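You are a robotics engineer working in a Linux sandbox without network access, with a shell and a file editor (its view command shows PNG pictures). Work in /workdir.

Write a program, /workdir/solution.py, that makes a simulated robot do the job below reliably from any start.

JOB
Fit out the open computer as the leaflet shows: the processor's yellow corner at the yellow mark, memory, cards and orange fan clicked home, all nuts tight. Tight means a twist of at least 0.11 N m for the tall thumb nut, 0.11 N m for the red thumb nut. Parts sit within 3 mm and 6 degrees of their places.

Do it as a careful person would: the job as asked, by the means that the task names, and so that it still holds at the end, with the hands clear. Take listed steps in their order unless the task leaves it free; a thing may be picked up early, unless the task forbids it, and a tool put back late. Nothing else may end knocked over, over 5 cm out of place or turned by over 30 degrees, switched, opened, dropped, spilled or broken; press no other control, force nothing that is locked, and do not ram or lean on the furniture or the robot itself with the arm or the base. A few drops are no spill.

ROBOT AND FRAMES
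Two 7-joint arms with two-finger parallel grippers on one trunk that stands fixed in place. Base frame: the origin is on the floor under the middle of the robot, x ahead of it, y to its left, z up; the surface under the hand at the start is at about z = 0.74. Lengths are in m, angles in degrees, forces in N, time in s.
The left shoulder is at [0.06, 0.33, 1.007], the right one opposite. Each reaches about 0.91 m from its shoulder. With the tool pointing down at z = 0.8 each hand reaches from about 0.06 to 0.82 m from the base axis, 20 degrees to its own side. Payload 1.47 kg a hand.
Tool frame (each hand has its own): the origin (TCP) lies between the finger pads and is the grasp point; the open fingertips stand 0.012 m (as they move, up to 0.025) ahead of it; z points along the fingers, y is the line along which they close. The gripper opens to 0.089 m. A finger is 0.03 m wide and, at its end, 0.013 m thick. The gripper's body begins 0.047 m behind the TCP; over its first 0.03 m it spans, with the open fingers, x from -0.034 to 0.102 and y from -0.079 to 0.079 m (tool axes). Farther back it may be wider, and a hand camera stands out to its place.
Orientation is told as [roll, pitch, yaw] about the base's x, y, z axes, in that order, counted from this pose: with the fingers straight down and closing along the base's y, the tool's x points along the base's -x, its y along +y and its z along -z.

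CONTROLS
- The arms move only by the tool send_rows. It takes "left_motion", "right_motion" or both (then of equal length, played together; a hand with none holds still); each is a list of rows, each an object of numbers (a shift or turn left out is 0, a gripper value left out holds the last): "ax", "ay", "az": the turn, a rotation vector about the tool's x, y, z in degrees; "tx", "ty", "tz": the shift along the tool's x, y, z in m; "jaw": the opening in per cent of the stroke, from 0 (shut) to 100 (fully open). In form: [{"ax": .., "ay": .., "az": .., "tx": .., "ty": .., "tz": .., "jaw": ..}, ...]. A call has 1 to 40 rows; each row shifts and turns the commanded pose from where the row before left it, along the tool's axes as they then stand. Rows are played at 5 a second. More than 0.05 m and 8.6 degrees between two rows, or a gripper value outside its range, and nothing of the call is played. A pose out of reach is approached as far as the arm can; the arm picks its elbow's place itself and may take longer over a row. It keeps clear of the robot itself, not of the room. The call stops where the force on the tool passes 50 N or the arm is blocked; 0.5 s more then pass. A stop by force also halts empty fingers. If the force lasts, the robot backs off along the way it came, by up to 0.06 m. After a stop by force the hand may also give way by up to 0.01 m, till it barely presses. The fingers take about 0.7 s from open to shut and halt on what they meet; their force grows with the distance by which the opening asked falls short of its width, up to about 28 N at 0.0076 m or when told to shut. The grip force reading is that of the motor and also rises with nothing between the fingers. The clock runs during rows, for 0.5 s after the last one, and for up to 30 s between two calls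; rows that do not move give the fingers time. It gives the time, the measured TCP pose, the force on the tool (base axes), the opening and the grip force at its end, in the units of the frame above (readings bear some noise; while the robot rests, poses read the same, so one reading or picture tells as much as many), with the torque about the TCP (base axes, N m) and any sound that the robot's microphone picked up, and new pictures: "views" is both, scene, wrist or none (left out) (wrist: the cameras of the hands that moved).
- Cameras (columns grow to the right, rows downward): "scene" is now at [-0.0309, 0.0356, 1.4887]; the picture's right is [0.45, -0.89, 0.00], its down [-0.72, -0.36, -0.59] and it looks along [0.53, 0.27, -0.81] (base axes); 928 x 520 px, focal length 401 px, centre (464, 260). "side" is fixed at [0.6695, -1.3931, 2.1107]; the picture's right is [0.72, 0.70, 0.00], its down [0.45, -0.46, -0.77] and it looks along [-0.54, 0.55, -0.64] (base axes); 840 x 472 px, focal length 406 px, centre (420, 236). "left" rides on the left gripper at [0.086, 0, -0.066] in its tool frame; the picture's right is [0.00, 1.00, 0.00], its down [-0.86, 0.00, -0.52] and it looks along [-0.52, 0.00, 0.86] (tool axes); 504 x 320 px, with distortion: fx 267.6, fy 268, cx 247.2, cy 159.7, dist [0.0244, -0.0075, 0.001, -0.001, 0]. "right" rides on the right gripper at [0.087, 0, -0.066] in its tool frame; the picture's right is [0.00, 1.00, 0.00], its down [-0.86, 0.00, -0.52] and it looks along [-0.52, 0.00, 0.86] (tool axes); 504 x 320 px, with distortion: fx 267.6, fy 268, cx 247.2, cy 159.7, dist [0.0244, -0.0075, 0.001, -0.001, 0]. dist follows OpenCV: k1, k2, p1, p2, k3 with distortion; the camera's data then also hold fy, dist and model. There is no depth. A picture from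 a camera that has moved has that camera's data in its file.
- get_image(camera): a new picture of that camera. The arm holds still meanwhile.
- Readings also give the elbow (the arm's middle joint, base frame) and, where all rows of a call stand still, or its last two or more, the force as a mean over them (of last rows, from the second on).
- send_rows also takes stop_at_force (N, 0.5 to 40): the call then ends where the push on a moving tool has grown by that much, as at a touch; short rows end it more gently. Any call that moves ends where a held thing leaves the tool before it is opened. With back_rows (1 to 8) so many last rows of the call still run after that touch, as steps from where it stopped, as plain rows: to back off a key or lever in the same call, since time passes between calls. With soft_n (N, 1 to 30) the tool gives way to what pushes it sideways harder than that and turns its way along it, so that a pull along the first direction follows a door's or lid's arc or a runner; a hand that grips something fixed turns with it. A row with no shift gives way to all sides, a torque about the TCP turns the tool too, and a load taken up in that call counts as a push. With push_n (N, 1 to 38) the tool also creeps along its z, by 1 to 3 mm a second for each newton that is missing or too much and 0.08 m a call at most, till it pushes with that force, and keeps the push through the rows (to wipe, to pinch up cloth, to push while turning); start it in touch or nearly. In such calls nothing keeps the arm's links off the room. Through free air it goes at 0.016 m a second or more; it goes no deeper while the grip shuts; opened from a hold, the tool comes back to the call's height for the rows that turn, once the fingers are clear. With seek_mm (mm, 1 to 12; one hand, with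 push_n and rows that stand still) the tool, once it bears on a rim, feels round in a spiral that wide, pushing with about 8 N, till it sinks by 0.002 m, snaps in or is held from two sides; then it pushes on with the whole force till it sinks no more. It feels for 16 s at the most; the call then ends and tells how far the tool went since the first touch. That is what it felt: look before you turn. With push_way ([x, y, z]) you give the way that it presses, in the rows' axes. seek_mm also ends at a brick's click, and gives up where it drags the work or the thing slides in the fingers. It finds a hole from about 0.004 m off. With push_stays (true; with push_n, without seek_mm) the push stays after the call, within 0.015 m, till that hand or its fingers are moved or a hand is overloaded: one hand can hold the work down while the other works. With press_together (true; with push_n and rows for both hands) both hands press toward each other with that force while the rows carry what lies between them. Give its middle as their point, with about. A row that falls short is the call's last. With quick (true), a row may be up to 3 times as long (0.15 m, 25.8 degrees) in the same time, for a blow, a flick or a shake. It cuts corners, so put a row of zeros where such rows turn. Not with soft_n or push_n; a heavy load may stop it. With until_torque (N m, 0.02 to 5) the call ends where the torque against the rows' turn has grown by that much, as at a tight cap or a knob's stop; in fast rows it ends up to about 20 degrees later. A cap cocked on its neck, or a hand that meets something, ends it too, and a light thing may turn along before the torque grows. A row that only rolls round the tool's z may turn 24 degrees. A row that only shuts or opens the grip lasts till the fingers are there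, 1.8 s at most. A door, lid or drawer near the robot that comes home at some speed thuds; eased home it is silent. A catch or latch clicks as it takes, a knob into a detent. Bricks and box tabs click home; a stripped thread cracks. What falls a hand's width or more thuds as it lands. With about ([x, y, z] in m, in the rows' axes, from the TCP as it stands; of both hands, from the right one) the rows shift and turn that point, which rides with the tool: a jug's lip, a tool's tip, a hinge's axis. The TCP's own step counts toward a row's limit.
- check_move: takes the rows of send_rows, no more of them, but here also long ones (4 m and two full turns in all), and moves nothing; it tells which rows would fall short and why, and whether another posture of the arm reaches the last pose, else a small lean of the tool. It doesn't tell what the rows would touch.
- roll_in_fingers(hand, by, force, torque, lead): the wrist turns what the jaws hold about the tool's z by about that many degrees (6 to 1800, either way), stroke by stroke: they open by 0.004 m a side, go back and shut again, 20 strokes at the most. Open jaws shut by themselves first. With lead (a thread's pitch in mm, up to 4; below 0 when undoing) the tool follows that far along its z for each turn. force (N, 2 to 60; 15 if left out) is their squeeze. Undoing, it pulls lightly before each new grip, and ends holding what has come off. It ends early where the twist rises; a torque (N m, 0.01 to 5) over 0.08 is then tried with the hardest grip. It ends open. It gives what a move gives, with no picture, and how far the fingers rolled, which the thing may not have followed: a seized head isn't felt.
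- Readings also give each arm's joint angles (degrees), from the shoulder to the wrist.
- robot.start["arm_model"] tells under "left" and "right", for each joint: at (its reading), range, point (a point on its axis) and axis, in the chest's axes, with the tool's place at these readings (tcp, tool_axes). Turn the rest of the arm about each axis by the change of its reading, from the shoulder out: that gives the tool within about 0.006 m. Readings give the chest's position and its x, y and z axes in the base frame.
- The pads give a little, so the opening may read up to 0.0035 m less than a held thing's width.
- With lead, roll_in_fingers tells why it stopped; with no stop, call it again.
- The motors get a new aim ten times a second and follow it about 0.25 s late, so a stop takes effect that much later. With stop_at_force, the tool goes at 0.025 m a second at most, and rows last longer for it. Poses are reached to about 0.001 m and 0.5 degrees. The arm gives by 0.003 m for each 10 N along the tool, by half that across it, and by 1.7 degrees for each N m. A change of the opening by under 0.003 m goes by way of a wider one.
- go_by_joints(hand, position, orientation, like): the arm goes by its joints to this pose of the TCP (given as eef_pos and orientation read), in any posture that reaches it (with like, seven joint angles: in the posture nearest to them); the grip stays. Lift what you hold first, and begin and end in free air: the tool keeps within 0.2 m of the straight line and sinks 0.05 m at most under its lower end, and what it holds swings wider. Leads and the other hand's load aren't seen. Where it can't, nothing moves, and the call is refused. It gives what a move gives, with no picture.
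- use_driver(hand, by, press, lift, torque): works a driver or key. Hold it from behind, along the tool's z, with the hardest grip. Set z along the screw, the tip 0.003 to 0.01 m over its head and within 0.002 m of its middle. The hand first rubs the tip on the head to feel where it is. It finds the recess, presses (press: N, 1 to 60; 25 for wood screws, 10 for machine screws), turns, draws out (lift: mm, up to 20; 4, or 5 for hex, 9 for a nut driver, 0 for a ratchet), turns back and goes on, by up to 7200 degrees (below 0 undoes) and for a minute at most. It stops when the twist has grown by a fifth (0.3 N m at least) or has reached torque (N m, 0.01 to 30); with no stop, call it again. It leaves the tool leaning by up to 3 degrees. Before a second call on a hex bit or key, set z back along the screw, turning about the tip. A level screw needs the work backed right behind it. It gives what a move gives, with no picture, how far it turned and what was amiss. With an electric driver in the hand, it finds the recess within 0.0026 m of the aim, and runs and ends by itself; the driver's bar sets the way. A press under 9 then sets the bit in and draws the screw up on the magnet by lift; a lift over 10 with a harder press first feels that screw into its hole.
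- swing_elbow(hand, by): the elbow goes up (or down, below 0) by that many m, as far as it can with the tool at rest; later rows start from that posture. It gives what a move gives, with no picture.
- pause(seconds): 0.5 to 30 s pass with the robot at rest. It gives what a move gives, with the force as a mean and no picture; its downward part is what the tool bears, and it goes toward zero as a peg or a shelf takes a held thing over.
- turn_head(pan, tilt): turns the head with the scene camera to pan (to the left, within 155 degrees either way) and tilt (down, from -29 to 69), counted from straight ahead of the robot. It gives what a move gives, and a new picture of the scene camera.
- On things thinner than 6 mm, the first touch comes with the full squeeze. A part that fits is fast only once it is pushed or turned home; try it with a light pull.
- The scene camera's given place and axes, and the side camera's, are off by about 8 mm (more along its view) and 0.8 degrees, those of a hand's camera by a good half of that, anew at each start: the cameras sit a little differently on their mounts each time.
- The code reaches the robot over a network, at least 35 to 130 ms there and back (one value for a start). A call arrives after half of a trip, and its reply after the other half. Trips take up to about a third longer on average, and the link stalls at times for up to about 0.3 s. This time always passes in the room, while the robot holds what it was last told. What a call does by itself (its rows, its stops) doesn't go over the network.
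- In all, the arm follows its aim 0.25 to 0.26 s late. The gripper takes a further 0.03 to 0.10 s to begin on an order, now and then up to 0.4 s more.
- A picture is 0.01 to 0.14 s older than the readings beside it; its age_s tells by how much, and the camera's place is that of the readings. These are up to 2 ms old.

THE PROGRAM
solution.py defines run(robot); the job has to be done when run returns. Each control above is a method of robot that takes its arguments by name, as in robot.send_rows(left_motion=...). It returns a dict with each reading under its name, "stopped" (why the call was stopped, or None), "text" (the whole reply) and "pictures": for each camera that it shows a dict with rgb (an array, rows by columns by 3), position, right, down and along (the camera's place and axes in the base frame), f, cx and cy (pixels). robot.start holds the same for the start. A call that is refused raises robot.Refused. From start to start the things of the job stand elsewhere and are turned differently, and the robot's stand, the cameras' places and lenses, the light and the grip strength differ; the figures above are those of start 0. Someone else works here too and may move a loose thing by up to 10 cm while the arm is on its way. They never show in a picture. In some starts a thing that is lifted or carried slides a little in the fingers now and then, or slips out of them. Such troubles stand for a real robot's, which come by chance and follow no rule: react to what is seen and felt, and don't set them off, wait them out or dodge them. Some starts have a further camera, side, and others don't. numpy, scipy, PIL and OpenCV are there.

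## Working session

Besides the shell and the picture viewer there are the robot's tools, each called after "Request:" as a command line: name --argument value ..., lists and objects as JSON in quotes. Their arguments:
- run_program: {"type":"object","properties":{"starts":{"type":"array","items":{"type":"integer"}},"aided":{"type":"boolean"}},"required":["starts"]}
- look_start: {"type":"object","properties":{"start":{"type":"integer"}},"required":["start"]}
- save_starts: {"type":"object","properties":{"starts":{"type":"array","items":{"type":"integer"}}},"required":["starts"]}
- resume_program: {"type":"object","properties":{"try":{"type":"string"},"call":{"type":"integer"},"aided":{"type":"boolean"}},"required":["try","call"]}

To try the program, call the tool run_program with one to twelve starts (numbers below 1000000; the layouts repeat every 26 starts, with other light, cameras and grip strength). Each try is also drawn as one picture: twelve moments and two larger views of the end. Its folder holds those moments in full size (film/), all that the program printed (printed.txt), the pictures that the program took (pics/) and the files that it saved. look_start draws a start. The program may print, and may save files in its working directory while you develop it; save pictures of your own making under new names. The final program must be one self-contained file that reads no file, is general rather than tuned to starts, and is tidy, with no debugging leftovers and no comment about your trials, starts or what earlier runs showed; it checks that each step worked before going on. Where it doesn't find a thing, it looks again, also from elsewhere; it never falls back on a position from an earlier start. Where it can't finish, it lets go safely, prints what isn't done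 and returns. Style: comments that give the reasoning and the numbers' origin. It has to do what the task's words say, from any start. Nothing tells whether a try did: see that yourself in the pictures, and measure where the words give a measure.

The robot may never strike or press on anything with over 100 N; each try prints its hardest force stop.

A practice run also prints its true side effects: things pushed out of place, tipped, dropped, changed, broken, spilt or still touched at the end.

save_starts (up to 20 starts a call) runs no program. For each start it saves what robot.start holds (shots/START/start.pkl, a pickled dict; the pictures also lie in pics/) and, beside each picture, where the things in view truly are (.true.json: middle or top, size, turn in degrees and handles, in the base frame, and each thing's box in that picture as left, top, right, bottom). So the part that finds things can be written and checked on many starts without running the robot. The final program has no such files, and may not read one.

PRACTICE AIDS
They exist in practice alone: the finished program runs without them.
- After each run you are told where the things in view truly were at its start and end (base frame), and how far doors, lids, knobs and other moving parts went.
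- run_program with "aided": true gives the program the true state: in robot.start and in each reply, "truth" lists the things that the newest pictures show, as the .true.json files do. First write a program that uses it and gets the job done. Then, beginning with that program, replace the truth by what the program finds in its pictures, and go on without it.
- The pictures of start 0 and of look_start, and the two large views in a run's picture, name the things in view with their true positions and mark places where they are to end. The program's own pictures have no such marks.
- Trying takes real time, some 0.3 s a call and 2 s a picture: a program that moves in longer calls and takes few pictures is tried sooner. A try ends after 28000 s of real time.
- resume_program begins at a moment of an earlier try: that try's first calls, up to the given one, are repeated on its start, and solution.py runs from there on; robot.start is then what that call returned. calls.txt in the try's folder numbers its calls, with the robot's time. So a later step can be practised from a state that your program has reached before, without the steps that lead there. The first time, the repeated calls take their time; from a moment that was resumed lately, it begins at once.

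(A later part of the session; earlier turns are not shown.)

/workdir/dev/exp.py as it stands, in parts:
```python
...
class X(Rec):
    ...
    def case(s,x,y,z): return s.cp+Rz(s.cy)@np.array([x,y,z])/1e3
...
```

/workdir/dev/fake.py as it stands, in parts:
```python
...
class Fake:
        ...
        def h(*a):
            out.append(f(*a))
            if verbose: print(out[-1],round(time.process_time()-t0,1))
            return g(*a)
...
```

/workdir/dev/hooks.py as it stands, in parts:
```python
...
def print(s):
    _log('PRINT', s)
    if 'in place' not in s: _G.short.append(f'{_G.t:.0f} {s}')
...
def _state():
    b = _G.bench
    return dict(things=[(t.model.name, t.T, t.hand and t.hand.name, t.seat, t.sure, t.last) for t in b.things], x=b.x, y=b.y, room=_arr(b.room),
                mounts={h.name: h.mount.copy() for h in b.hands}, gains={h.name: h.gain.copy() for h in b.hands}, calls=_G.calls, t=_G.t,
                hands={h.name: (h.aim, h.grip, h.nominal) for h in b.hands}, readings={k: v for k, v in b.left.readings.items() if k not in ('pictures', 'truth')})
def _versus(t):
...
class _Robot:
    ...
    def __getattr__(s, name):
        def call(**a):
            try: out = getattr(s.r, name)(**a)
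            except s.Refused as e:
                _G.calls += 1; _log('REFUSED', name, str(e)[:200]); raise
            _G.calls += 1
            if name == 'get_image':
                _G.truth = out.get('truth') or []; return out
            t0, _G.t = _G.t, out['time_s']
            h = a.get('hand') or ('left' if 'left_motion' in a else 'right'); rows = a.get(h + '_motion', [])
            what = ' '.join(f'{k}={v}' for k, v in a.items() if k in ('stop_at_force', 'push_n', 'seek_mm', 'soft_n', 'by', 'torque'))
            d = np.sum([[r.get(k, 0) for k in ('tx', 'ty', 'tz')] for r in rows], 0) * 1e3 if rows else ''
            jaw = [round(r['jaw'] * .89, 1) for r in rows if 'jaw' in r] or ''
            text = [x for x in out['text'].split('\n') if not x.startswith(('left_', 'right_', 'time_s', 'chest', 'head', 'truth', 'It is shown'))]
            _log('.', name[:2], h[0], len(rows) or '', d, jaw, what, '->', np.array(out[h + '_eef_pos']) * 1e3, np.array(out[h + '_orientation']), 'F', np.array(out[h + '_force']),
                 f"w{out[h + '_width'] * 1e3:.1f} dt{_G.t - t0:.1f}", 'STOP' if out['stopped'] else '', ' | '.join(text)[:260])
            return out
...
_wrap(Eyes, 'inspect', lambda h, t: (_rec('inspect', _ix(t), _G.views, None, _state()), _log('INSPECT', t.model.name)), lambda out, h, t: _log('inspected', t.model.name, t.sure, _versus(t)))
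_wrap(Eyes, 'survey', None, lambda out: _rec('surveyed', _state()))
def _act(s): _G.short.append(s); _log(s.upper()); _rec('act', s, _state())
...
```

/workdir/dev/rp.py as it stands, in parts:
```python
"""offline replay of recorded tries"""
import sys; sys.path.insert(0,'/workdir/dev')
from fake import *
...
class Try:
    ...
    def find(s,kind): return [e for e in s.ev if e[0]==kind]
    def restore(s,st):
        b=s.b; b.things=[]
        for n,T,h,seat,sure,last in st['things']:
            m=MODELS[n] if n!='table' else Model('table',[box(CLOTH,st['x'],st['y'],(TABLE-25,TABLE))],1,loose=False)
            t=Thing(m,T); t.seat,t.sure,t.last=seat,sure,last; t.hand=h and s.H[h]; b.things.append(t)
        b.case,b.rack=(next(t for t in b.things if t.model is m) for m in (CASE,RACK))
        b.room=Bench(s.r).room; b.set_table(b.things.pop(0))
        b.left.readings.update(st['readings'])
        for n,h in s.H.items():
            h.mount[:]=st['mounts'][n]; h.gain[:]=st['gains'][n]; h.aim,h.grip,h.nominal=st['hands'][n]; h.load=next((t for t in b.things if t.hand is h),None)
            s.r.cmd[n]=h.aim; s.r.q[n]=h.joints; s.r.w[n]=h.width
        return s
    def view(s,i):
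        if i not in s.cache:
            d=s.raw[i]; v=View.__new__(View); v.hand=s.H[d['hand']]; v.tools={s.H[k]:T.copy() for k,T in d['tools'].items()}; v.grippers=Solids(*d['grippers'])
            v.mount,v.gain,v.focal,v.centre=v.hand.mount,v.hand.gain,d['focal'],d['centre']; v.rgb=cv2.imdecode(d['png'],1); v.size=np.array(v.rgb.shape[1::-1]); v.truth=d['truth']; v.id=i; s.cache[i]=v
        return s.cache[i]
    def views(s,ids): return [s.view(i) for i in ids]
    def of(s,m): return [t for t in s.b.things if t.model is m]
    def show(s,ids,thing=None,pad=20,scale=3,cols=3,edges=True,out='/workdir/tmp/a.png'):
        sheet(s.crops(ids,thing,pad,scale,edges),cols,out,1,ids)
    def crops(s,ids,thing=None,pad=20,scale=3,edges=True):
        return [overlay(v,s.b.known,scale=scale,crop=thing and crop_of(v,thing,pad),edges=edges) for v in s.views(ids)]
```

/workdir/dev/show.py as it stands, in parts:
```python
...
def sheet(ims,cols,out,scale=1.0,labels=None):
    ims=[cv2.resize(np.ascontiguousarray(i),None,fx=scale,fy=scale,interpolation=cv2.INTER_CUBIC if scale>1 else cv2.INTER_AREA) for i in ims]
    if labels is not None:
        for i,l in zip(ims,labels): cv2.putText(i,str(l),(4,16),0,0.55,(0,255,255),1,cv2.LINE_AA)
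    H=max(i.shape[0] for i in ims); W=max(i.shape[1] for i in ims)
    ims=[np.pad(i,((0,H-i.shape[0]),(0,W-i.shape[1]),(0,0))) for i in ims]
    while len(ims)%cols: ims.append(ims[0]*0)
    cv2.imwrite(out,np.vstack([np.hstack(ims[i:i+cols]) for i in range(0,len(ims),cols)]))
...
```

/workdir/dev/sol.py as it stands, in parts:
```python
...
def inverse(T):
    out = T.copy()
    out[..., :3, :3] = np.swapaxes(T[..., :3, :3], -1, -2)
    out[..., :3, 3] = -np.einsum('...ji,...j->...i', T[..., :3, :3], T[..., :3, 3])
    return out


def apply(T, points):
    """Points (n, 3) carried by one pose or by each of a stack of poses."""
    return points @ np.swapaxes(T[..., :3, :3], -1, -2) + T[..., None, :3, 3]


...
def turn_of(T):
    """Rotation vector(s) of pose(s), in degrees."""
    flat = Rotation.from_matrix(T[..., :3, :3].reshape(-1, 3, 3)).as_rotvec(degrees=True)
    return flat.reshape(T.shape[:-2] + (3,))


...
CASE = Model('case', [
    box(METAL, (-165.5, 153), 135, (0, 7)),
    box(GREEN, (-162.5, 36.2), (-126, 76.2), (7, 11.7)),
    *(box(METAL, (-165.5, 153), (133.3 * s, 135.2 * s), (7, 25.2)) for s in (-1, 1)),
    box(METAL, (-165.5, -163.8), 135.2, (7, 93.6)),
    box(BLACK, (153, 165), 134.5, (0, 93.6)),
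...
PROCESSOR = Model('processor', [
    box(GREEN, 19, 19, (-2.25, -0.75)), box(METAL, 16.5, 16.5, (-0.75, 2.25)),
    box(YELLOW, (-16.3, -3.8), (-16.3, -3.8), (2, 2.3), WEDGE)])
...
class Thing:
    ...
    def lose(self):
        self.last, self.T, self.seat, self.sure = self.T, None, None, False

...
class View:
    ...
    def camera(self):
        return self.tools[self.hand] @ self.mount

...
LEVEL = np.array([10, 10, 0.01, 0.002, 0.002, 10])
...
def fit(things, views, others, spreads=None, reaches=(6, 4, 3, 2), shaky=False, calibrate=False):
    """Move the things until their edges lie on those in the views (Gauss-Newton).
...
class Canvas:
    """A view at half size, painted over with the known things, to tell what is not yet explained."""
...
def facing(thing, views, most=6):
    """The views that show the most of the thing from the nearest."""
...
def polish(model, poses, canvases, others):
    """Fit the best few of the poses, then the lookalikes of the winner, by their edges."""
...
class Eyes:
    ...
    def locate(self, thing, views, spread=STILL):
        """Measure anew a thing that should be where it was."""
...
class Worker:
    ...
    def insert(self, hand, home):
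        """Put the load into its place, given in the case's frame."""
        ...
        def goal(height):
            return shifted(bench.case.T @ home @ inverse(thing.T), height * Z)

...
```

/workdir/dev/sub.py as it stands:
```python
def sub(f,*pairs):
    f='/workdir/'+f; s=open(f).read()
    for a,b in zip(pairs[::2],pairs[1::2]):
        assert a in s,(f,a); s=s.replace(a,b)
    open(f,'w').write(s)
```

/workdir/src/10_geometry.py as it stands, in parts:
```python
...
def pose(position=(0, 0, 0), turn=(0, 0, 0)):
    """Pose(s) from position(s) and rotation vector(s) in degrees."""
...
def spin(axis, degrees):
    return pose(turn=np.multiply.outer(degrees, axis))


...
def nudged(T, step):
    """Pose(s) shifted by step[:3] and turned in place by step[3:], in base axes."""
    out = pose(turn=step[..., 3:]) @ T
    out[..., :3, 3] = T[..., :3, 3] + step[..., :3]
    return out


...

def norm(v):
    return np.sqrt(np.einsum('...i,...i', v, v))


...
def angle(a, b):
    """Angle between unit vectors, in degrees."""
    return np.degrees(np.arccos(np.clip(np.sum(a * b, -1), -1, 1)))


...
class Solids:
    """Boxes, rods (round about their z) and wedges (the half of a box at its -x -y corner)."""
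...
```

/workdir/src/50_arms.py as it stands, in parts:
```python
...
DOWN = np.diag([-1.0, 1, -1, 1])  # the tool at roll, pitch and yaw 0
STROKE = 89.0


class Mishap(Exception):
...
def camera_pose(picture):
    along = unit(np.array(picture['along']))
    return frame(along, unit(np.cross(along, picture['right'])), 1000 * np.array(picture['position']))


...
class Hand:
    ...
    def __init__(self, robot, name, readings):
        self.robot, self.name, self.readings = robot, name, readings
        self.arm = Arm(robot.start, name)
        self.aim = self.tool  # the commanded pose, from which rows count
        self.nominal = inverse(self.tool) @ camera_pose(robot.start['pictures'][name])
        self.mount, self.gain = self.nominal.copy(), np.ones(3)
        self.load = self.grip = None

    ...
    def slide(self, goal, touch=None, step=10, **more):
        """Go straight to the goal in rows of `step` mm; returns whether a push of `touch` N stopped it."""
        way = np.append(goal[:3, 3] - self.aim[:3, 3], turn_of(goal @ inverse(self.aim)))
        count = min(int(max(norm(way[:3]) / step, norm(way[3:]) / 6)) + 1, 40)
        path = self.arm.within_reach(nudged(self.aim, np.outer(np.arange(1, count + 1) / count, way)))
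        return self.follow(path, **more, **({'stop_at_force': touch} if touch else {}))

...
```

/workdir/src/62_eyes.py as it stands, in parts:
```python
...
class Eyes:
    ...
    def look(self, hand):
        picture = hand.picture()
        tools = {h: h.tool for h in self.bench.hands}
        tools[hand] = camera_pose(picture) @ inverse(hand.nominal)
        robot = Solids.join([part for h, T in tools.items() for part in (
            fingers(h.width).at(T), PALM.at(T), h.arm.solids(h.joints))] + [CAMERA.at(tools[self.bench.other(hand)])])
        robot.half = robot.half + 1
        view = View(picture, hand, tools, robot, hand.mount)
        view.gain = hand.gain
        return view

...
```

```bash
cd /workdir; cat > dev/lg.sh <<'P'
#!/bin/bash
# lg.sh RUN from to [width]: compact log between robot times
awk -v a=$2 -v b=$3 '$1>=a && $1<=b' /workdir/runs/$1/log.txt | grep -v ' view [0-9]\| \. go' | sed -E 's/^ *([0-9]+)\.[0-9] c *[0-9]+ #[0-9]+ +/\1 /; s/stop_at_force=/saf/; s/ +/ /g; s/\[ /[/g; s/ \]/]/g; s/the force on the tool changed by as much as was asked.*/touch/; s/stopped: //' | cut -c1-${4:-170}
P
chmod +x dev/lg.sh; dev/lg.sh 019_start295 150 470 | grep -v search
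```

```text
154 REFUSED go_by_joints it found no way there; nothing moved
154 REFUSED go_by_joints it found no way there; nothing moved
156 REFUSED go_by_joints it found no way there; nothing moved
161 REFUSED go_by_joints it found no way there; nothing moved
161 REFUSED go_by_joints it found no way there; nothing moved
162 REFUSED go_by_joints it found no way there; nothing moved
169 REFUSED go_by_joints it found no way there; nothing moved
175 identify [0, 1, 2, 3, 7, 11, 15, 19] None
194 identify [0, 1, 2, 3, 4, 5, 6, 7, 8, 9, 10, 11, 12, 13, 14, 15, 16, 17, 18, 19] None
194 identify [0, 1, 2, 3, 4, 5, 6, 7, 8, 9, 10, 11, 12, 13, 14, 15, 16, 17, 18, 19] None
239 ===== processor
239 INSPECT processor
254 inspected processor True err [1.4 -1.4 0.3] yaw -168/-168 tilt 0/0
254 PROC:L0
254 grip [0. 1. 0. 0. 0. -1. 0. 0. 23.3] 38.0
256 . se l 1 [0. 0. 0.] [54.0] -> [661.1 43.9 919.2] [0. -14.9 -90.] F [0.4 -0.4 0.3] w54.2 dt1.6 left joints allow a turn about the tool's z of: [310.0, -80.0]
258 locate processor [32] met [0.89] moved [-4.7 0.6 0.] [0. -0. 0.4] err [-3.3 -0.8 0.3] yaw -168/-168 tilt 0/0 BAD
261 . se l 8 [-4.5 -1.6 75.4] saf4 -> [651.4 -23.6 811.6] [0. -0.2 -167.5] F [0.3 -0.2 0.3] w54.2 dt3.8 left joints allow a turn about the tool's z of: [230.0, -140.0]
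261 locate processor [32, 33] met [0.71] moved [1.5 -0. -0.] [0. -0. 0.] err [-1.8 -0.9 0.3] yaw -168/-168 tilt 0/0
262 . se l 1 [1.4 0.4 0.] saf4 -> [652.9 -22.1 810.9] [0. -0.2 -167.5] F [0. -1.3 0.1] w54.2 dt0.9 left joints allow a turn about the tool's z of: [230.0, -140.0]
267 . se l 20 [-0. -0. 50.] saf4 -> [654.1 -23.2 762.3] [0. -0.1 -167.5] F [1. -0.1 1.1] w54.2 dt4.6 left joints allow a turn about the tool's z of: [240.0, -150.0]
268 . se l 1 [0. 0. 0.] [0.0] -> [654. -23.4 766.4] [0.2 0.3 -167.6] F [1.4 -0.6 6.9] w32.9 dt1.2 left joints allow a turn about the tool's z of: [240.0, -150.0]
274 . se l 13 [0. -0.1 -129.9] saf16 -> [651.9 -22. 890.9] [0. 0.2 -167.4] F [0.3 0.5 -0.2] w32.9 dt5.8 left joints allow a turn about the tool's z of: [230.0, -140.0]
274 locate processor held [34] met [0.6] moved [-0.5 -0. -0.8] [-0.1 1.6 0.1] err [-3.3 0.7 1.6] yaw -167/-168 tilt 2/0 BAD
274 I2
276 locate processor held [35] met [0.57] moved [-0.1 -0. 0.1] [0. -0.3 -0.] err [0.8 -2.8 2.2] yaw -84/-84 tilt 0/2 BAD
276 locate case [35] met [0.68] moved [1. -0.3 0.] [0. 0. -0.] err [1.2 -1. 0.] yaw -84/-84 tilt 0/0
281 . se l 10 [2. 1.1 93.1] saf4 -> [512.8 371.4 794.8] [0. -1.4 -84.2] F [0.3 -0.9 -0.9] w32.9 dt4.5 left joints allow a turn about the tool's z of: [310.0, -130.0]
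281 locate processor held [36] met [0.42, 0.42, 0.24, 0.33, 0.42, 0.44, 0.4] moved [-0.4 -0. 0.5] [0. -0.5 -0.] err [-1. -2.9 -0.1] yaw -84/-84 tilt 1/1
281 locate case [35, 36] met [0.59] moved [0.6 0.5 0.] [0. 0. -0.] err [1.7 -0.5 0.] yaw -84/-84 tilt 0/0
282 . se l 1 [0.8 0.6 5.4] saf4 -> [513.8 370.7 789.6] [-0.2 -1. -84.1] F [0. -0.5 -1.1] w32.9 dt1.4 left joints allow a turn about the tool's z of: [310.0, -130.0]
284 . se l 10 [0.2 0. 11.5] saf4 -> [514.7 369.9 784.1] [-0.2 -1. -84.2] F [0.4 -0.1 0.3] w32.9 dt2.2 STOP left joints allow a turn about the tool's z of: [310.0, -130.0]
287 . se l 8 [0. 0. 0.] soft_n=2 push_n=3 -> [514.7 369.6 784.1] [-0.1 -0.8 -84.1] F [-0.2 -0.7 2.5] w32.9 dt2.2 left joints allow a turn about the tool's z of: [310.0, -
288 . se l 1 [0. 0. 0.] [48.9] -> [514.4 370.3 783.4] [-0.1 -0.8 -84.1] F [0.8 0.4 0.8] w48.8 dt1.0 left joints allow a turn about the tool's z of: [310.0, -130.0]
290 . se l 9 [0. -0. -45.] saf8 -> [515. 371.1 827.9] [0. -0.8 -84.1] F [-1. -0.1 -0.3] w48.8 dt2.4 left joints allow a turn about the tool's z of: [270.0, -90.0]
293 . se l 6 [-0. 0. -58.] saf16 -> [513.6 373. 885.7] [-0.1 -0.8 -84.1] F [0.5 -0.4 -0.8] w48.8 dt3.0 left joints allow a turn about the tool's z of: [260.0, -80.0]
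293 locate case [37, 38] met [0.65] moved [-0.7 -0.4 0.] [0. 0. 0.] err [1. -0.9 0.] yaw -84/-84 tilt 0/0
293 locate processor [37, 38] met [0.7] moved [0.4 0.4 -1.2] [4.9 3.6 -1.6] err [0.8 -3.1 -3.2] yaw -86/-87 tilt 6/5 BAD
293 is_home False [-0.3 0.4 -1.2] 6.285325040925698
293 INSPECT processor
301 inspected processor True err [0.7 0.1 -1.4] yaw -86/-87 tilt 17/5
301 PROC:L32
301 grip [0. 1. 0. -0.3 0. -1. -5.3 0. 26.1] 38.0
303 . se l 1 [0. 0. 0.] [54.0] -> [508.6 369.8 892.4] [-0.2 0.1 90.2] F [-0.2 0. 0.5] w54.1 dt1.7 left joints allow a turn about the tool's z of: [80.0, -270.0]
309 locate processor [42] met [0.82] moved [-0.8 -0.6 -0.] [0. 0. -0.3] err [-0.1 -0.5 -1.4] yaw -86/-87 tilt 17/5
313 . se l 9 [-0.4 -1.1 81.8] saf4 -> [512.8 343.8 821.4] [1.5 32.2 -85.9] F [0. 0. -1.] w54.1 dt4.0 left joints allow a turn about the tool's z of: [310.0, -40.0]
313 locate processor [42, 43] met [0.81] moved [0.3 -1.3 0.] [-0. 0. -0.] err [0.2 -1.7 -1.4] yaw -86/-87 tilt 17/5
314 . se l 1 [-1.1 0.2 -0.7] saf4 -> [515. 342.8 822.6] [1.6 31.9 -85.9] F [0.2 0.7 -0.2] w54.1 dt1.0 left joints allow a turn about the tool's z of: [310.0, -40.0]
318 . se l 19 [0. -0. 46.5] saf4 -> [513. 367.4 784.] [1.5 32.1 -85.8] F [0.2 -0.6 -0.2] w54.1 dt4.5 left joints allow a turn about the tool's z of: [320.0, -40.0]
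320 . se l 1 [0. 0. 0.] [0.0] -> [513.1 367.1 784.3] [1.5 32.1 -85.8] F [0.1 -0.1 -1.] w37.4 dt1.4 left joints allow a turn about the tool's z of: [320.0, -40.0]
325 . se l 12 [61.7 2.5 -98.2] saf16 -> [513.2 367.6 898.2] [1.5 32. -85.9] F [0.2 0.5 -0.8] w37.4 dt5.3 left joints allow a turn about the tool's z of: [300.0, -50.0]
325 locate processor held [44] met [0.49, 0.47, 0.13, 0.2, 0.58, 0.5, 0.59] moved [-1.3 0.2 -2.7] [0.3 -0.5 -0.5] err [0. -3.8 -0.9] yaw -86/-87 tilt 17/5 BAD
325 V15
330 locate processor held [45] met [0.45, 0.39, 0.35, 0.43, 0.33, 0.26, 0.6] moved [-1.3 0.2 0.1] [0.1 -9.8 -0.3] err [1. -4.8 1.4] yaw -90/-91 tilt 10/12 BAD
335 . se l 11 [-40.2 -0.5 102.1] saf4 -> [694.6 440.5 779.3] [0.2 25.5 -90.5] F [-0.4 0.2 0.4] w37.4 dt5.5 left joints allow a turn about the tool's z of: [290.0, -110.0]
338 . se l 13 [-7.7 -0. 16.3] saf4 -> [695.6 439.7 769.4] [0.2 25.5 -90.5] F [0.2 -0.4 0.4] w37.4 dt3.0 STOP left joints allow a turn about the tool's z of: [290.0, -110.
339 . se l 1 [0. 0. 0.] [53.4] -> [695.2 440.3 768.7] [0.2 25.5 -90.5] F [0.1 0.4 0.] w53.2 dt1.0 left joints allow a turn about the tool's z of: [290.0, -110.0]
342 . se l 9 [-0. 0. -45.] saf8 -> [695. 421.5 810.6] [0.3 25.5 -90.5] F [-0.2 0. -0.4] w53.2 dt2.4 left joints allow a turn about the tool's z of: [290.0, -110.0]
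346 . se l 9 [-0. 0. -89.6] saf16 -> [694.6 381.2 889.6] [0.3 25.5 -90.5] F [-0.2 -1.1 0.5] w53.2 dt4.3 left joints allow a turn about the tool's z of: [290.0, -110.0]
346 locate processor [46, 47] met [0.87] moved [-0.5 4. 0.] [-0. -0. -0.9] err [-0.4 -0.7 0.3] yaw -91/-91 tilt 0/0
346 PROC:L0
346 grip [0. 1. 0. 0. 0. -1. 0. 0. 23.3] 38.0
347 . se l 1 [0. 0. 0.] [54.0] -> [694.5 381.6 889.2] [0.2 25.5 -90.5] F [-0.6 0.5 0.2] w53.2 dt1.2 left joints allow a turn about the tool's z of: [290.0, -110.0]
349 locate processor [48] met [0.89] moved [0.9 -1. -0.] [0. -0. 0.3] err [0.5 -1.7 0.3] yaw -90/-91 tilt 0/0
352 . se l 8 [-1. 0.9 75.5] saf4 -> [696.3 439.4 811.7] [-0.2 -0.1 -90.4] F [0.1 -0.5 0.] w53.2 dt3.8 left joints allow a turn about the tool's z of: [280.0, -110.0]
352 locate processor [48, 49] met [0.38] moved [-0. -0. 0.] [0. -0. 0.] err [-9.5 72.3 0.3] yaw -90/-91 tilt 0/0 BAD
357 . se l 20 [-0. -0. 50.] saf4 -> [698. 438.2 762.3] [-0.1 -0.1 -90.5] F [-0.7 -1. 2.] w53.2 dt4.8 left joints allow a turn about the tool's z of: [280.0, -120.0]
358 . se l 1 [0. 0. 0.] [0.0] -> [698.2 439. 764.8] [0.3 0. -90.4] F [-0.8 0.6 7.4] w0.2 dt1.2 left joints allow a turn about the tool's z of: [280.0, -120.0]
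360 . se l 1 [0. 0. 0.] [53.2] -> [697.8 439.1 764.5] [0. -0.1 -90.4] F [0.1 -1.3 0.5] w52.4 dt2.0 left joints allow a turn about the tool's z of: [280.0, -110.0]
360 PRINT processor: the fingers did not shut on the processor as they should
360 RECOVER
366 . se l 13 [-0. 0. -125.7] saf16 -> [696.7 438.4 887.4] [0. -0.1 -90.4] F [0.1 -0.2 0.8] w52.4 dt5.7 left joints allow a turn about the tool's z of: [280.0, -110.0]
366 INSPECT processor
373 identify [50, 51, 52] [696.5 438.3 742.3]
373 inspected processor True err [0.1 -0.2 -1.4] yaw -91/-91 tilt 3/0
373 PROC:L12
373 grip [1. 0. 0. 0. 0.3 -1. 0. 5.3 26.1] 38.0
377 . se l 1 [0. 0. 0.] [54.0] -> [689. 370. 918.7] [0. -15.3 90.] F [-0.4 0.2 -0.6] w54.2 dt4.5 left joints allow a turn about the tool's z of: [100.0, -290.0]
380 locate processor [53] met [0.81] moved [-1.1 -0.4 1.2] [0.9 -0.9 -0.1] err [-1. -0.6 -0.2] yaw -91/-91 tilt 2/0
384 . se l 8 [-2.4 2. 79.8] saf4 -> [701.7 366.2 811.2] [1. 13. 179.6] F [1.1 0.3 0.8] w54.2 dt3.9 left joints allow a turn about the tool's z of: [200.0, -210.0]
384 locate processor [53, 54] met [0.88] moved [0.6 0.6 0.5] [0.4 -0.4 -0.1] err [-0.4 0. 0.3] yaw -91/-91 tilt 2/0
389 . se l 20 [0.4 -0.3 49.5] saf4 -> [713. 364.5 766.4] [0.6 13.2 179.7] F [-0.1 -0.2 1.4] w54.2 dt5.0 STOP left joints allow a turn about the tool's z of: [200.0, -210.
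391 . se l 7 [0. 0. 0.] [0.0] push_n=3 -> [713.4 366.1 767.4] [0.3 13.6 179.3] F [0.5 1.7 3.2] w37.4 dt2.2 left joints allow a turn about the tool's z of: [200.0, -210.0]
396 . se l 13 [29.3 0.6 -121.] saf16 -> [711.2 368.9 890.2] [0.7 13.1 179.4] F [0.1 0. 0.1] w37.4 dt5.5 left joints allow a turn about the tool's z of: [200.0, -210.0]
396 locate processor held [55] met [0.33, 0.36, 0.35, 0.38, 0.35, 0.31, 0.44] moved [0.6 0.1 1.7] [0.1 -9.5 -0.2] err [-0.9 -0.4 -1.4] yaw -91/-91 tilt 11/0
396 V24
403 locate processor held [56] met [0.43, 0.42, 0.09, 0.5, 0.39, 0.36, 0.44] moved [0.5 0.1 -0.5] [0.1 0.2 -0.2] err [-0.6 0.7 0.2] yaw -150/-150 tilt 0/11
409 . se l 12 [-45.8 -0.2 100.7] saf4 -> [697.7 384. 783.9] [0.2 24.4 119.7] F [-1. 0.4 0.4] w37.4 dt5.5 left joints allow a turn about the tool's z of: [130.0, -280.0]
412 . se l 13 [-7.4 -0. 16.4] saf4 -> [698.8 385.2 769.] [0. 24.3 119.5] F [0.6 -0.3 1.9] w37.4 dt3.4 STOP left joints allow a turn about the tool's z of: [130.0, -280.0]
413 . se l 1 [0. 0. 0.] [53.4] -> [696.6 384.2 769.4] [0. 24.3 119.5] F [0.4 0.1 0.2] w52.7 dt1.0 left joints allow a turn about the tool's z of: [130.0, -280.0]
416 . se l 9 [-0. -0. -45.] saf8 -> [688. 401.2 810.1] [0. 24.3 119.5] F [0.3 0.4 0.5] w52.7 dt2.4 left joints allow a turn about the tool's z of: [130.0, -280.0]
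420 . se l 9 [-0. -0. -88.6] saf16 -> [669.4 431.7 890.4] [0. 24.3 119.5] F [-0.3 -0.2 -0.4] w52.7 dt4.2 left joints allow a turn about the tool's z of: [130.0, -280.0]
420 locate processor [57, 58] met [0.88] moved [-1. -1.5 -0.] [-0. -0. -0.8] err [-0.1 -0. 0.2] yaw -151/-151 tilt 0/0
420 PROC:L0
420 grip [0. -1. 0. 0. 0. -1. 0. 0. 23.3] 38.0
421 . se l 1 [0. 0. 0.] [54.0] -> [669.5 431.3 890.] [0. 24.3 119.5] F [-0.4 0.4 0.2] w54.5 dt1.6 left joints allow a turn about the tool's z of: [130.0, -280.0]
423 locate processor [59] met [0.87] moved [-2.7 -2.4 0.] [-0. 0. -0.3] err [-2.8 -2.5 0.2] yaw -151/-151 tilt 0/0 BAD
427 . se l 8 [3.5 -0.8 75.3] saf4 -> [693.8 383.4 812.7] [0. -0.1 28.6] F [-0.1 0.6 0.3] w54.5 dt3.8 left joints allow a turn about the tool's z of: [40.0, -360.0]
427 locate processor [59, 60] met [0.8] moved [4.2 3.3 0.] [-0. 0. 0.1] err [1.4 0.8 0.2] yaw -151/-151 tilt 0/0
428 . se l 1 [-5.3 0.9 -0.] saf4 -> [698.5 386.8 812.3] [0. -0.1 28.6] F [-0.2 0.6 -0.1] w54.5 dt1.1 left joints allow a turn about the tool's z of: [40.0, -360.0]
433 . se l 20 [-0. -0. 50.] saf4 -> [698.4 385.5 761.9] [0. -0.1 28.6] F [0.4 0. 0.8] w54.5 dt4.8 STOP left joints allow a turn about the tool's z of: [40.0, -360.0] | st
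436 . se l 7 [0. 0. 0.] [0.0] push_n=3 -> [699.3 386.8 766.1] [-0.4 -0.1 28.8] F [0. 0.6 3.5] w33.0 dt2.8 left joints allow a turn about the tool's z of: [40.0, -360.0]
442 . se l 13 [-0.2 -0.9 -124.2] saf16 -> [699.1 384.8 890.7] [-0.3 0. 28.8] F [-0.6 -0.5 -0.2] w33.0 dt5.6 left joints allow a turn about the tool's z of: [20.0, -360.0]
442 locate processor held [61] met [0.57] moved [-0.5 -0.1 -0.7] [-0.1 0.4 0.2] err [2.5 1.3 2.5] yaw -151/-151 tilt 0/0 BAD
442 I0
444 locate processor held [62] met [0.47, 0.65, 0.0, 0.45, 0.43, 0.46, 0.65] moved [-2.1 -0. 2.3] [0.1 -2.1 -0.1] err [-1. 4.2 -0.4] yaw -84/-84 tilt 2/0 BAD
444 locate case [62] met [0.73] moved [-0.7 -0.2 0.] [0. 0. -0.1] err [0.3 -1.1 0.] yaw -84/-84 tilt 0/0
449 . se l 10 [0.6 0.5 90.9] saf4 -> [511.8 365.4 798.5] [-0.2 1.7 95.7] F [0.1 -0.5 -0.9] w33.0 dt4.9 left joints allow a turn about the tool's z of: [90.0, -310.0]
449 locate processor held [63] met [0.52, 0.81, 0.21, 0.47, 0.86, 0.65, 0.78] moved [-4.4 -0. 3.4] [-0.1 1.3 0.2] err [-1.5 7.2 -4.5] yaw -85/-84 tilt 1/2 BAD
449 locate case [62, 63] met [0.6] moved [-0.2 0.3 0.] [0. 0. 0.1] err [0.1 -0.8 0.] yaw -84/-84 tilt 0/0
450 . se l 1 [4.6 0.4 2.8] saf4 -> [513. 360.4 795.1] [0. 0.6 95.9] F [-0.6 -0.3 -1.2] w33.0 dt1.4 left joints allow a turn about the tool's z of: [90.0, -300.0]
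453 . se l 10 [-0.1 0. 11.5] saf4 -> [513.5 363.1 785.1] [0. 0.6 95.9] F [0. -0.5 -0.3] w33.0 dt2.6 left joints allow a turn about the tool's z of: [130.0, -300.0]
455 . se l 8 [0. 0. 0.] soft_n=2 push_n=3 -> [513.9 362.7 784.6] [-0.2 0.6 95.8] F [1.1 0.7 3.1] w33.0 dt2.2 left joints allow a turn about the tool's z of: [90.0, -300.0
456 . se l 1 [0. 0. 0.] [49.0] -> [513.8 362. 781.7] [0.2 0.2 95.8] F [-0.2 0.1 0.] w49.4 dt1.0 left joints allow a turn about the tool's z of: [90.0, -300.0]
459 . se l 10 [0. -0. -45.] saf8 -> [512.8 362.1 829.1] [0.2 0.2 95.8] F [0.1 0.4 0.1] w49.4 dt2.6 left joints allow a turn about the tool's z of: [90.0, -270.0]
462 . se l 6 [-0. 0. -57.4] saf16 -> [512.9 364.2 888.] [0. 0.2 95.9] F [0.3 0. -0.6] w49.4 dt3.0 left joints allow a turn about the tool's z of: [80.0, -260.0]
462 locate case [64, 65] met [0.58] moved [0.3 -1.2 0.] [0. 0. 0.] err [0.4 -2. 0.] yaw -84/-84 tilt 0/0
462 locate processor [64, 65] met [0.56] moved [0. -5.1 -0.8] [0.8 0.6 -1.5] err [-0.1 2.2 -2.8] yaw -86/-86 tilt 1/6 BAD
462 is_home False [5.1 -0.5 -0.8] 1.7851938501049134
462 INSPECT processor
```

```bash
cd /workdir && sed -i "s/'left_', 'right_', 'time_s'/'left joints', 'right joints', 'left_', 'right_', 'time_s'/" dev/hooks.py && sed -i 's/s\/stopped: \/\/'"'"'/s\/stopped: \/\/; s\/(left|right) joints allow[^]]*\\]( \\| )?\/\/'"'"'/' dev/lg.sh && cat > tmp/d.py <<'P'
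import sys; sys.path.insert(0,'/workdir/dev')
from rp import *
t=Try('019_start295'); L=t.find('locate'); ims=[];lab=[]
for i in (34,35,36,44,55,61,62,63):
    k=next(k for k,e in enumerate(L) if e[2]==[i] and e[4]['things'][e[1]][2]); t.restore(L[k][4]); th=t.b.things[L[k][1]]
    t.eyes.locate(th,t.views([i])); ims+=t.crops([i],th,14,3); lab.append(i)
sheet(ims,4,'/workdir/tmp/a.png',1,lab)
P
python tmp/d.py
```

```text
(no output)
```

View /workdir/tmp/a.png

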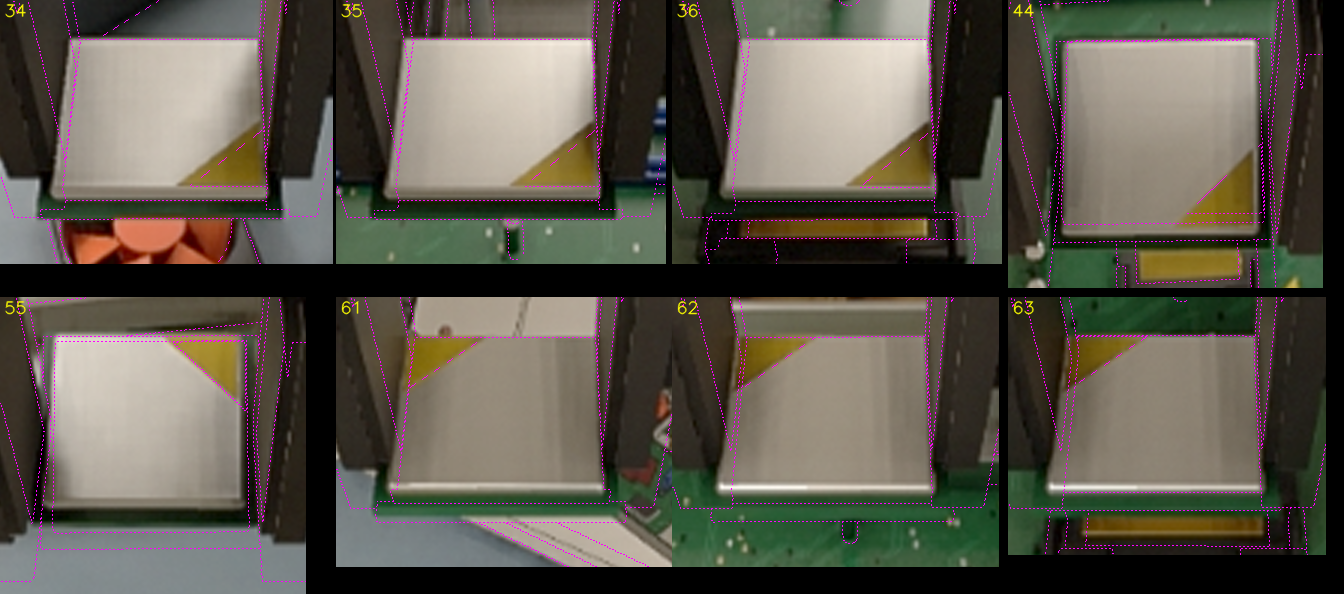

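```bash
cd /workdir && cat > tmp/d.py <<'P'
import sys; sys.path.insert(0,'/workdir/dev')
from rp import *
for run in ('019_start295','019_start297','019_start299','018_start0','018_start9'):
    t=Try(run); st=t.find('surveyed')[0][1]; t.restore(st); h=t.b.left
    L=[e for e in t.find('locate') if t.raw[e[2][-1]]['hand']=='left']
    d=[(inverse(t.restore(e[4]).b.left.tool)@t.raw[e[2][-1]]['tools']['left']) for e in L[:60]]
    t.restore(st)
    six=lambda T:np.r_[T[:3,3],turn_of(T)]
    print(run,'nominal',h.nominal[:3,3],'pic-read',np.mean([six(x) for x in d],0) if d else '',np.std([six(x) for x in d],0) if d else '')
    m0=h.mount.copy(); print('  survey',h.mount[:3,3]-h.nominal[:3,3],turn_of(h.mount@inverse(h.nominal)))
    # views while the case is still empty or nearly
    n=min(len(t.raw),120); V=[v for v in t.views(range(n)) if v.hand is h]
    V=facing(t.b.case,V,70); known=[x for x in t.b.known if not x.model.loose]
    met=fit([t.b.case],V,known,[LEVEL],(4,3,2,2),shaky=True,calibrate=True)
    D=h.mount@inverse(m0)
    print('  bundle',h.mount[:3,3]-h.nominal[:3,3],turn_of(h.mount@inverse(h.nominal)),met,len(V),'error at tip',apply(D,np.array([[0,0,22.]]))[0]-(0,0,22),'near',apply(D,np.array([[0,0,68.]]))[0]-(0,0,68),'gate',apply(D,np.array([[0,0,150.]]))[0]-(0,0,150))
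P
python tmp/d.py
```

```text
019_start295 nominal [ 84.     0.33 -66.6 ] pic-read [ 2.53 -0.16  0.83  0.12 -0.01 -0.12] [1.07 0.8  0.9  0.09 0.09 0.09]
  survey [ 6.14 -6.46 -9.22] [ 0.19 -0.07  0.14]
  bundle [ 5.71 -6.48 -8.82] [0.17 0.02 0.23] [0.58] 70 error at tip [-0.29 -0.13  0.54] near [-0.22 -0.12  0.54] gate [-0.1  -0.09  0.54]
019_start297 nominal [ 86.89   0.45 -64.45] pic-read [-0.62 -0.51 -1.25 -0.01 -0.08  0.07] [0.82 0.8  0.89 0.09 0.08 0.11]
  survey [ 6.4  -2.35 -1.02] [-0.01 -0.28 -0.3 ]
  bundle [ 5.91 -2.11 -0.77] [-0.02 -0.24 -0.27] [0.57] 70 error at tip [-0.43  0.19  0.31] near [-0.4   0.2   0.31] gate [-0.35  0.21  0.31]
019_start299 nominal [ 85.98  -0.23 -66.05] pic-read [ 0.33 -0.35  0.61 -0.06  0.01  0.14] [1.09 0.88 0.64 0.1  0.11 0.07]
  survey [-6.82  2.19  5.54] [ 0.45 -0.03  0.27]
  bundle [-6.69  2.28  5.9 ] [ 0.45 -0.05  0.34] [0.61] 70 error at tip [ 0.11 -0.02  0.33] near [ 0.1  -0.02  0.33] gate [ 0.07 -0.02  0.33]
018_start0 nominal [ 84.61   0.3  -64.65] pic-read  
  survey [0.76 2.15 2.46] [ 0.15  0.83 -0.25]
  bundle [0.63 2.49 2.73] [ 0.15  0.82 -0.2 ] [0.67] 35 error at tip [-0.13  0.26  0.26] near [-0.14  0.26  0.26] gate [-0.15  0.27  0.26]
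018_start9 nominal [ 87.6    0.21 -65.2 ] pic-read  
  survey [3.98 0.79 3.34] [-0.46  0.4  -0.41]
  bundle [3.79 0.48 3.42] [-0.5   0.42 -0.34] [0.63] 42 error at tip [-0.15 -0.35  0.12] near [-0.12 -0.32  0.12] gate [-0.08 -0.26  0.12]
```

```bash
cd /workdir && cat > tmp/d.py <<'P'
import sys; sys.path.insert(0,'/workdir/dev')
from rp import *
sol.READING=4.0
A=[];N=[]
for run in ('019_start295','019_start297','019_start299'):
    t=Try(run); st=t.find('surveyed')[0][1]; t.restore(st); h=t.b.left
    L={e[2][-1]:e for e in t.find('locate') if t.raw[e[2][-1]]['hand']=='left'}
    N+=[inverse(t.restore(e[4]).b.left.tool)@t.raw[i]['tools']['left']@h.nominal for i,e in L.items()]
    print(np.mean(N[-len(L):],0)[:3].ravel().round(4).tolist())
    L={i:e for i,e in L.items() if t.b.things[e[1]].model is CASE and i<150}
    R=[];P=[];C=[]
    for i,e in L.items(): t.restore(e[4]); R.append(h.tool); C.append(h.aim); P.append(t.raw[i]['tools']['left'])
    t.restore(st); V=t.views(L); known=[x for x in t.b.known if not x.model.loose]; out=[]
    for (i,e),v in zip(L.items(),V):
        t.restore(e[4]); t.b.case.T=st['things'][1][1]; fit([t.b.case],[v],t.b.known,[np.ones(6)*1e-3],(8,5,3,2,2),shaky=True); out.append(v.tools[h])
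    for X_ in (R,P,C):
        d=np.array([(inverse(a)@b)[:3,3] for a,b in zip(out,X_)]); A.append(d-np.median(d,0))
R,P,C=(np.vstack(A[k::3]) for k in range(3)); sd=lambda d:1.48*np.median(np.abs(d),0)
print(len(R),'reading',sd(R),'picture',sd(P),'aim',sd(C),'mean2',sd((R+P)/2),'mean3',sd(.4*R+.4*P+.2*C))
P
python tmp/d.py
```

```text
[-0.0001, -0.8558, -0.5173, 86.3422, 1.0, -0.0001, 0.0, 0.0259, -0.0001, -0.5173, 0.8558, -65.8447]
[0.0001, -0.856, -0.517, 86.4313, 1.0, 0.0001, -0.0, 0.034, 0.0001, -0.517, 0.856, -65.7072]
[-0.0001, -0.8559, -0.5171, 86.3027, 1.0, -0.0001, 0.0, -0.0561, -0.0, -0.5171, 0.8559, -65.6651]
26 reading [1.19 0.83 0.34] picture [1.05 0.91 0.56] aim [1.04 0.74 0.65] mean2 [0.88 0.64 0.53] mean3 [0.86 0.69 0.53]
```

```bash
cd /workdir && python - <<'P'
import sys; sys.path.insert(0,'dev')
from sub import sub
sub('src/50_arms.py',"""        self.nominal = inverse(self.tool) @ camera_pose(robot.start['pictures'][name])
        self.mount, self.gain = self.nominal.copy(), np.ones(3)""","""        self.mount, self.gain = MOUNT.copy(), np.ones(3)""",
"STROKE = 89.0\n","STROKE = 89.0\nMOUNT = pose((86.4, 0, -65.7), -31.14 * Y) @ spin(Z, 90)  # where the robot takes a hand's camera to be\n")
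sub('src/62_eyes.py',"""        tools[hand] = camera_pose(picture) @ inverse(hand.nominal)
""","""        # The picture and the readings each tell the tool's pose with a noise of their own.
        tools[hand] = nudged(hand.tool, difference(camera_pose(picture) @ inverse(MOUNT), hand.tool) / 2)
""")
sub('src/10_geometry.py','''def norm(v):''','''def difference(T, start):
    """The step by which nudged() takes `start` to T."""
    return np.append((T - start)[:3, 3], turn_of(T @ inverse(start)))


def norm(v):''')
sub('src/50_arms.py',"way = np.append(goal[:3, 3] - self.aim[:3, 3], turn_of(goal @ inverse(self.aim)))","way = difference(goal, self.aim)")
sub('dev/hooks.py',"(h.aim, h.grip, h.nominal)","(h.aim, h.grip, MOUNT)")
sub('dev/rp.py',"h.aim,h.grip,h.nominal=st['hands'][n];","h.aim,h.grip,h.nominal=st['hands'][n]; h.mount[:]=MOUNT@inverse(h.nominal)@h.mount;",
"v.grippers=Solids(*d['grippers'])","v.grippers=Solids(*d['grippers']); v.tools[v.hand]=v.tools[v.hand]@v.hand.nominal@inverse(MOUNT)")
P
cat > tmp/d.py <<'P'
import sys; sys.path.insert(0,'/workdir/dev')
from rp import *
print(MOUNT)
t=Try('019_start295'); e=[e for e in t.find('inspect') if e[2]==39][0]; t.restore(e[4]); th=t.b.things[e[1]]; V=t.views([39,40,41])
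print([l for l in V[0].truth if l['name']=='processor'])
a=t.crops([37,38,39,40,41],th,14,4); T0=th.T
th.lose(); f,like,met=polish(PROCESSOR,T0[None],[Canvas(v,t.b.known) for v in V],t.b.known); th.T=f.T; print(like,met,f.T[:3,3],angle(f.T[:3,2],Z),[v.camera[:3,3]-T0[:3,3] for v in V])
sheet(a+t.crops([37,38,39,40,41],th,14,4),5,'/workdir/tmp/a.png',1)
P
python tmp/d.py
```

```text
[[  0.    -0.86  -0.52  86.4 ]
 [  1.     0.     0.     0.  ]
 [  0.    -0.52   0.86 -65.7 ]
 [  0.     0.     0.     1.  ]]
[{'name': 'processor', 'centre': [0.514, 0.371, 0.759], 'size': [0.038, 0.038, 0.005], 'yaw': -87.0, 'tilt': 5, 'foot_top_z': [0.755, 0.763]}]
1.3943751381928067 0.6375838926174496 [514.72 371.1  757.64] 17.17751493623391 [array([-44.68,  77.52, 212.32]), array([ 90.29,   0.06, 210.53]), array([ -0.  , -91.19, 212.45])]
```

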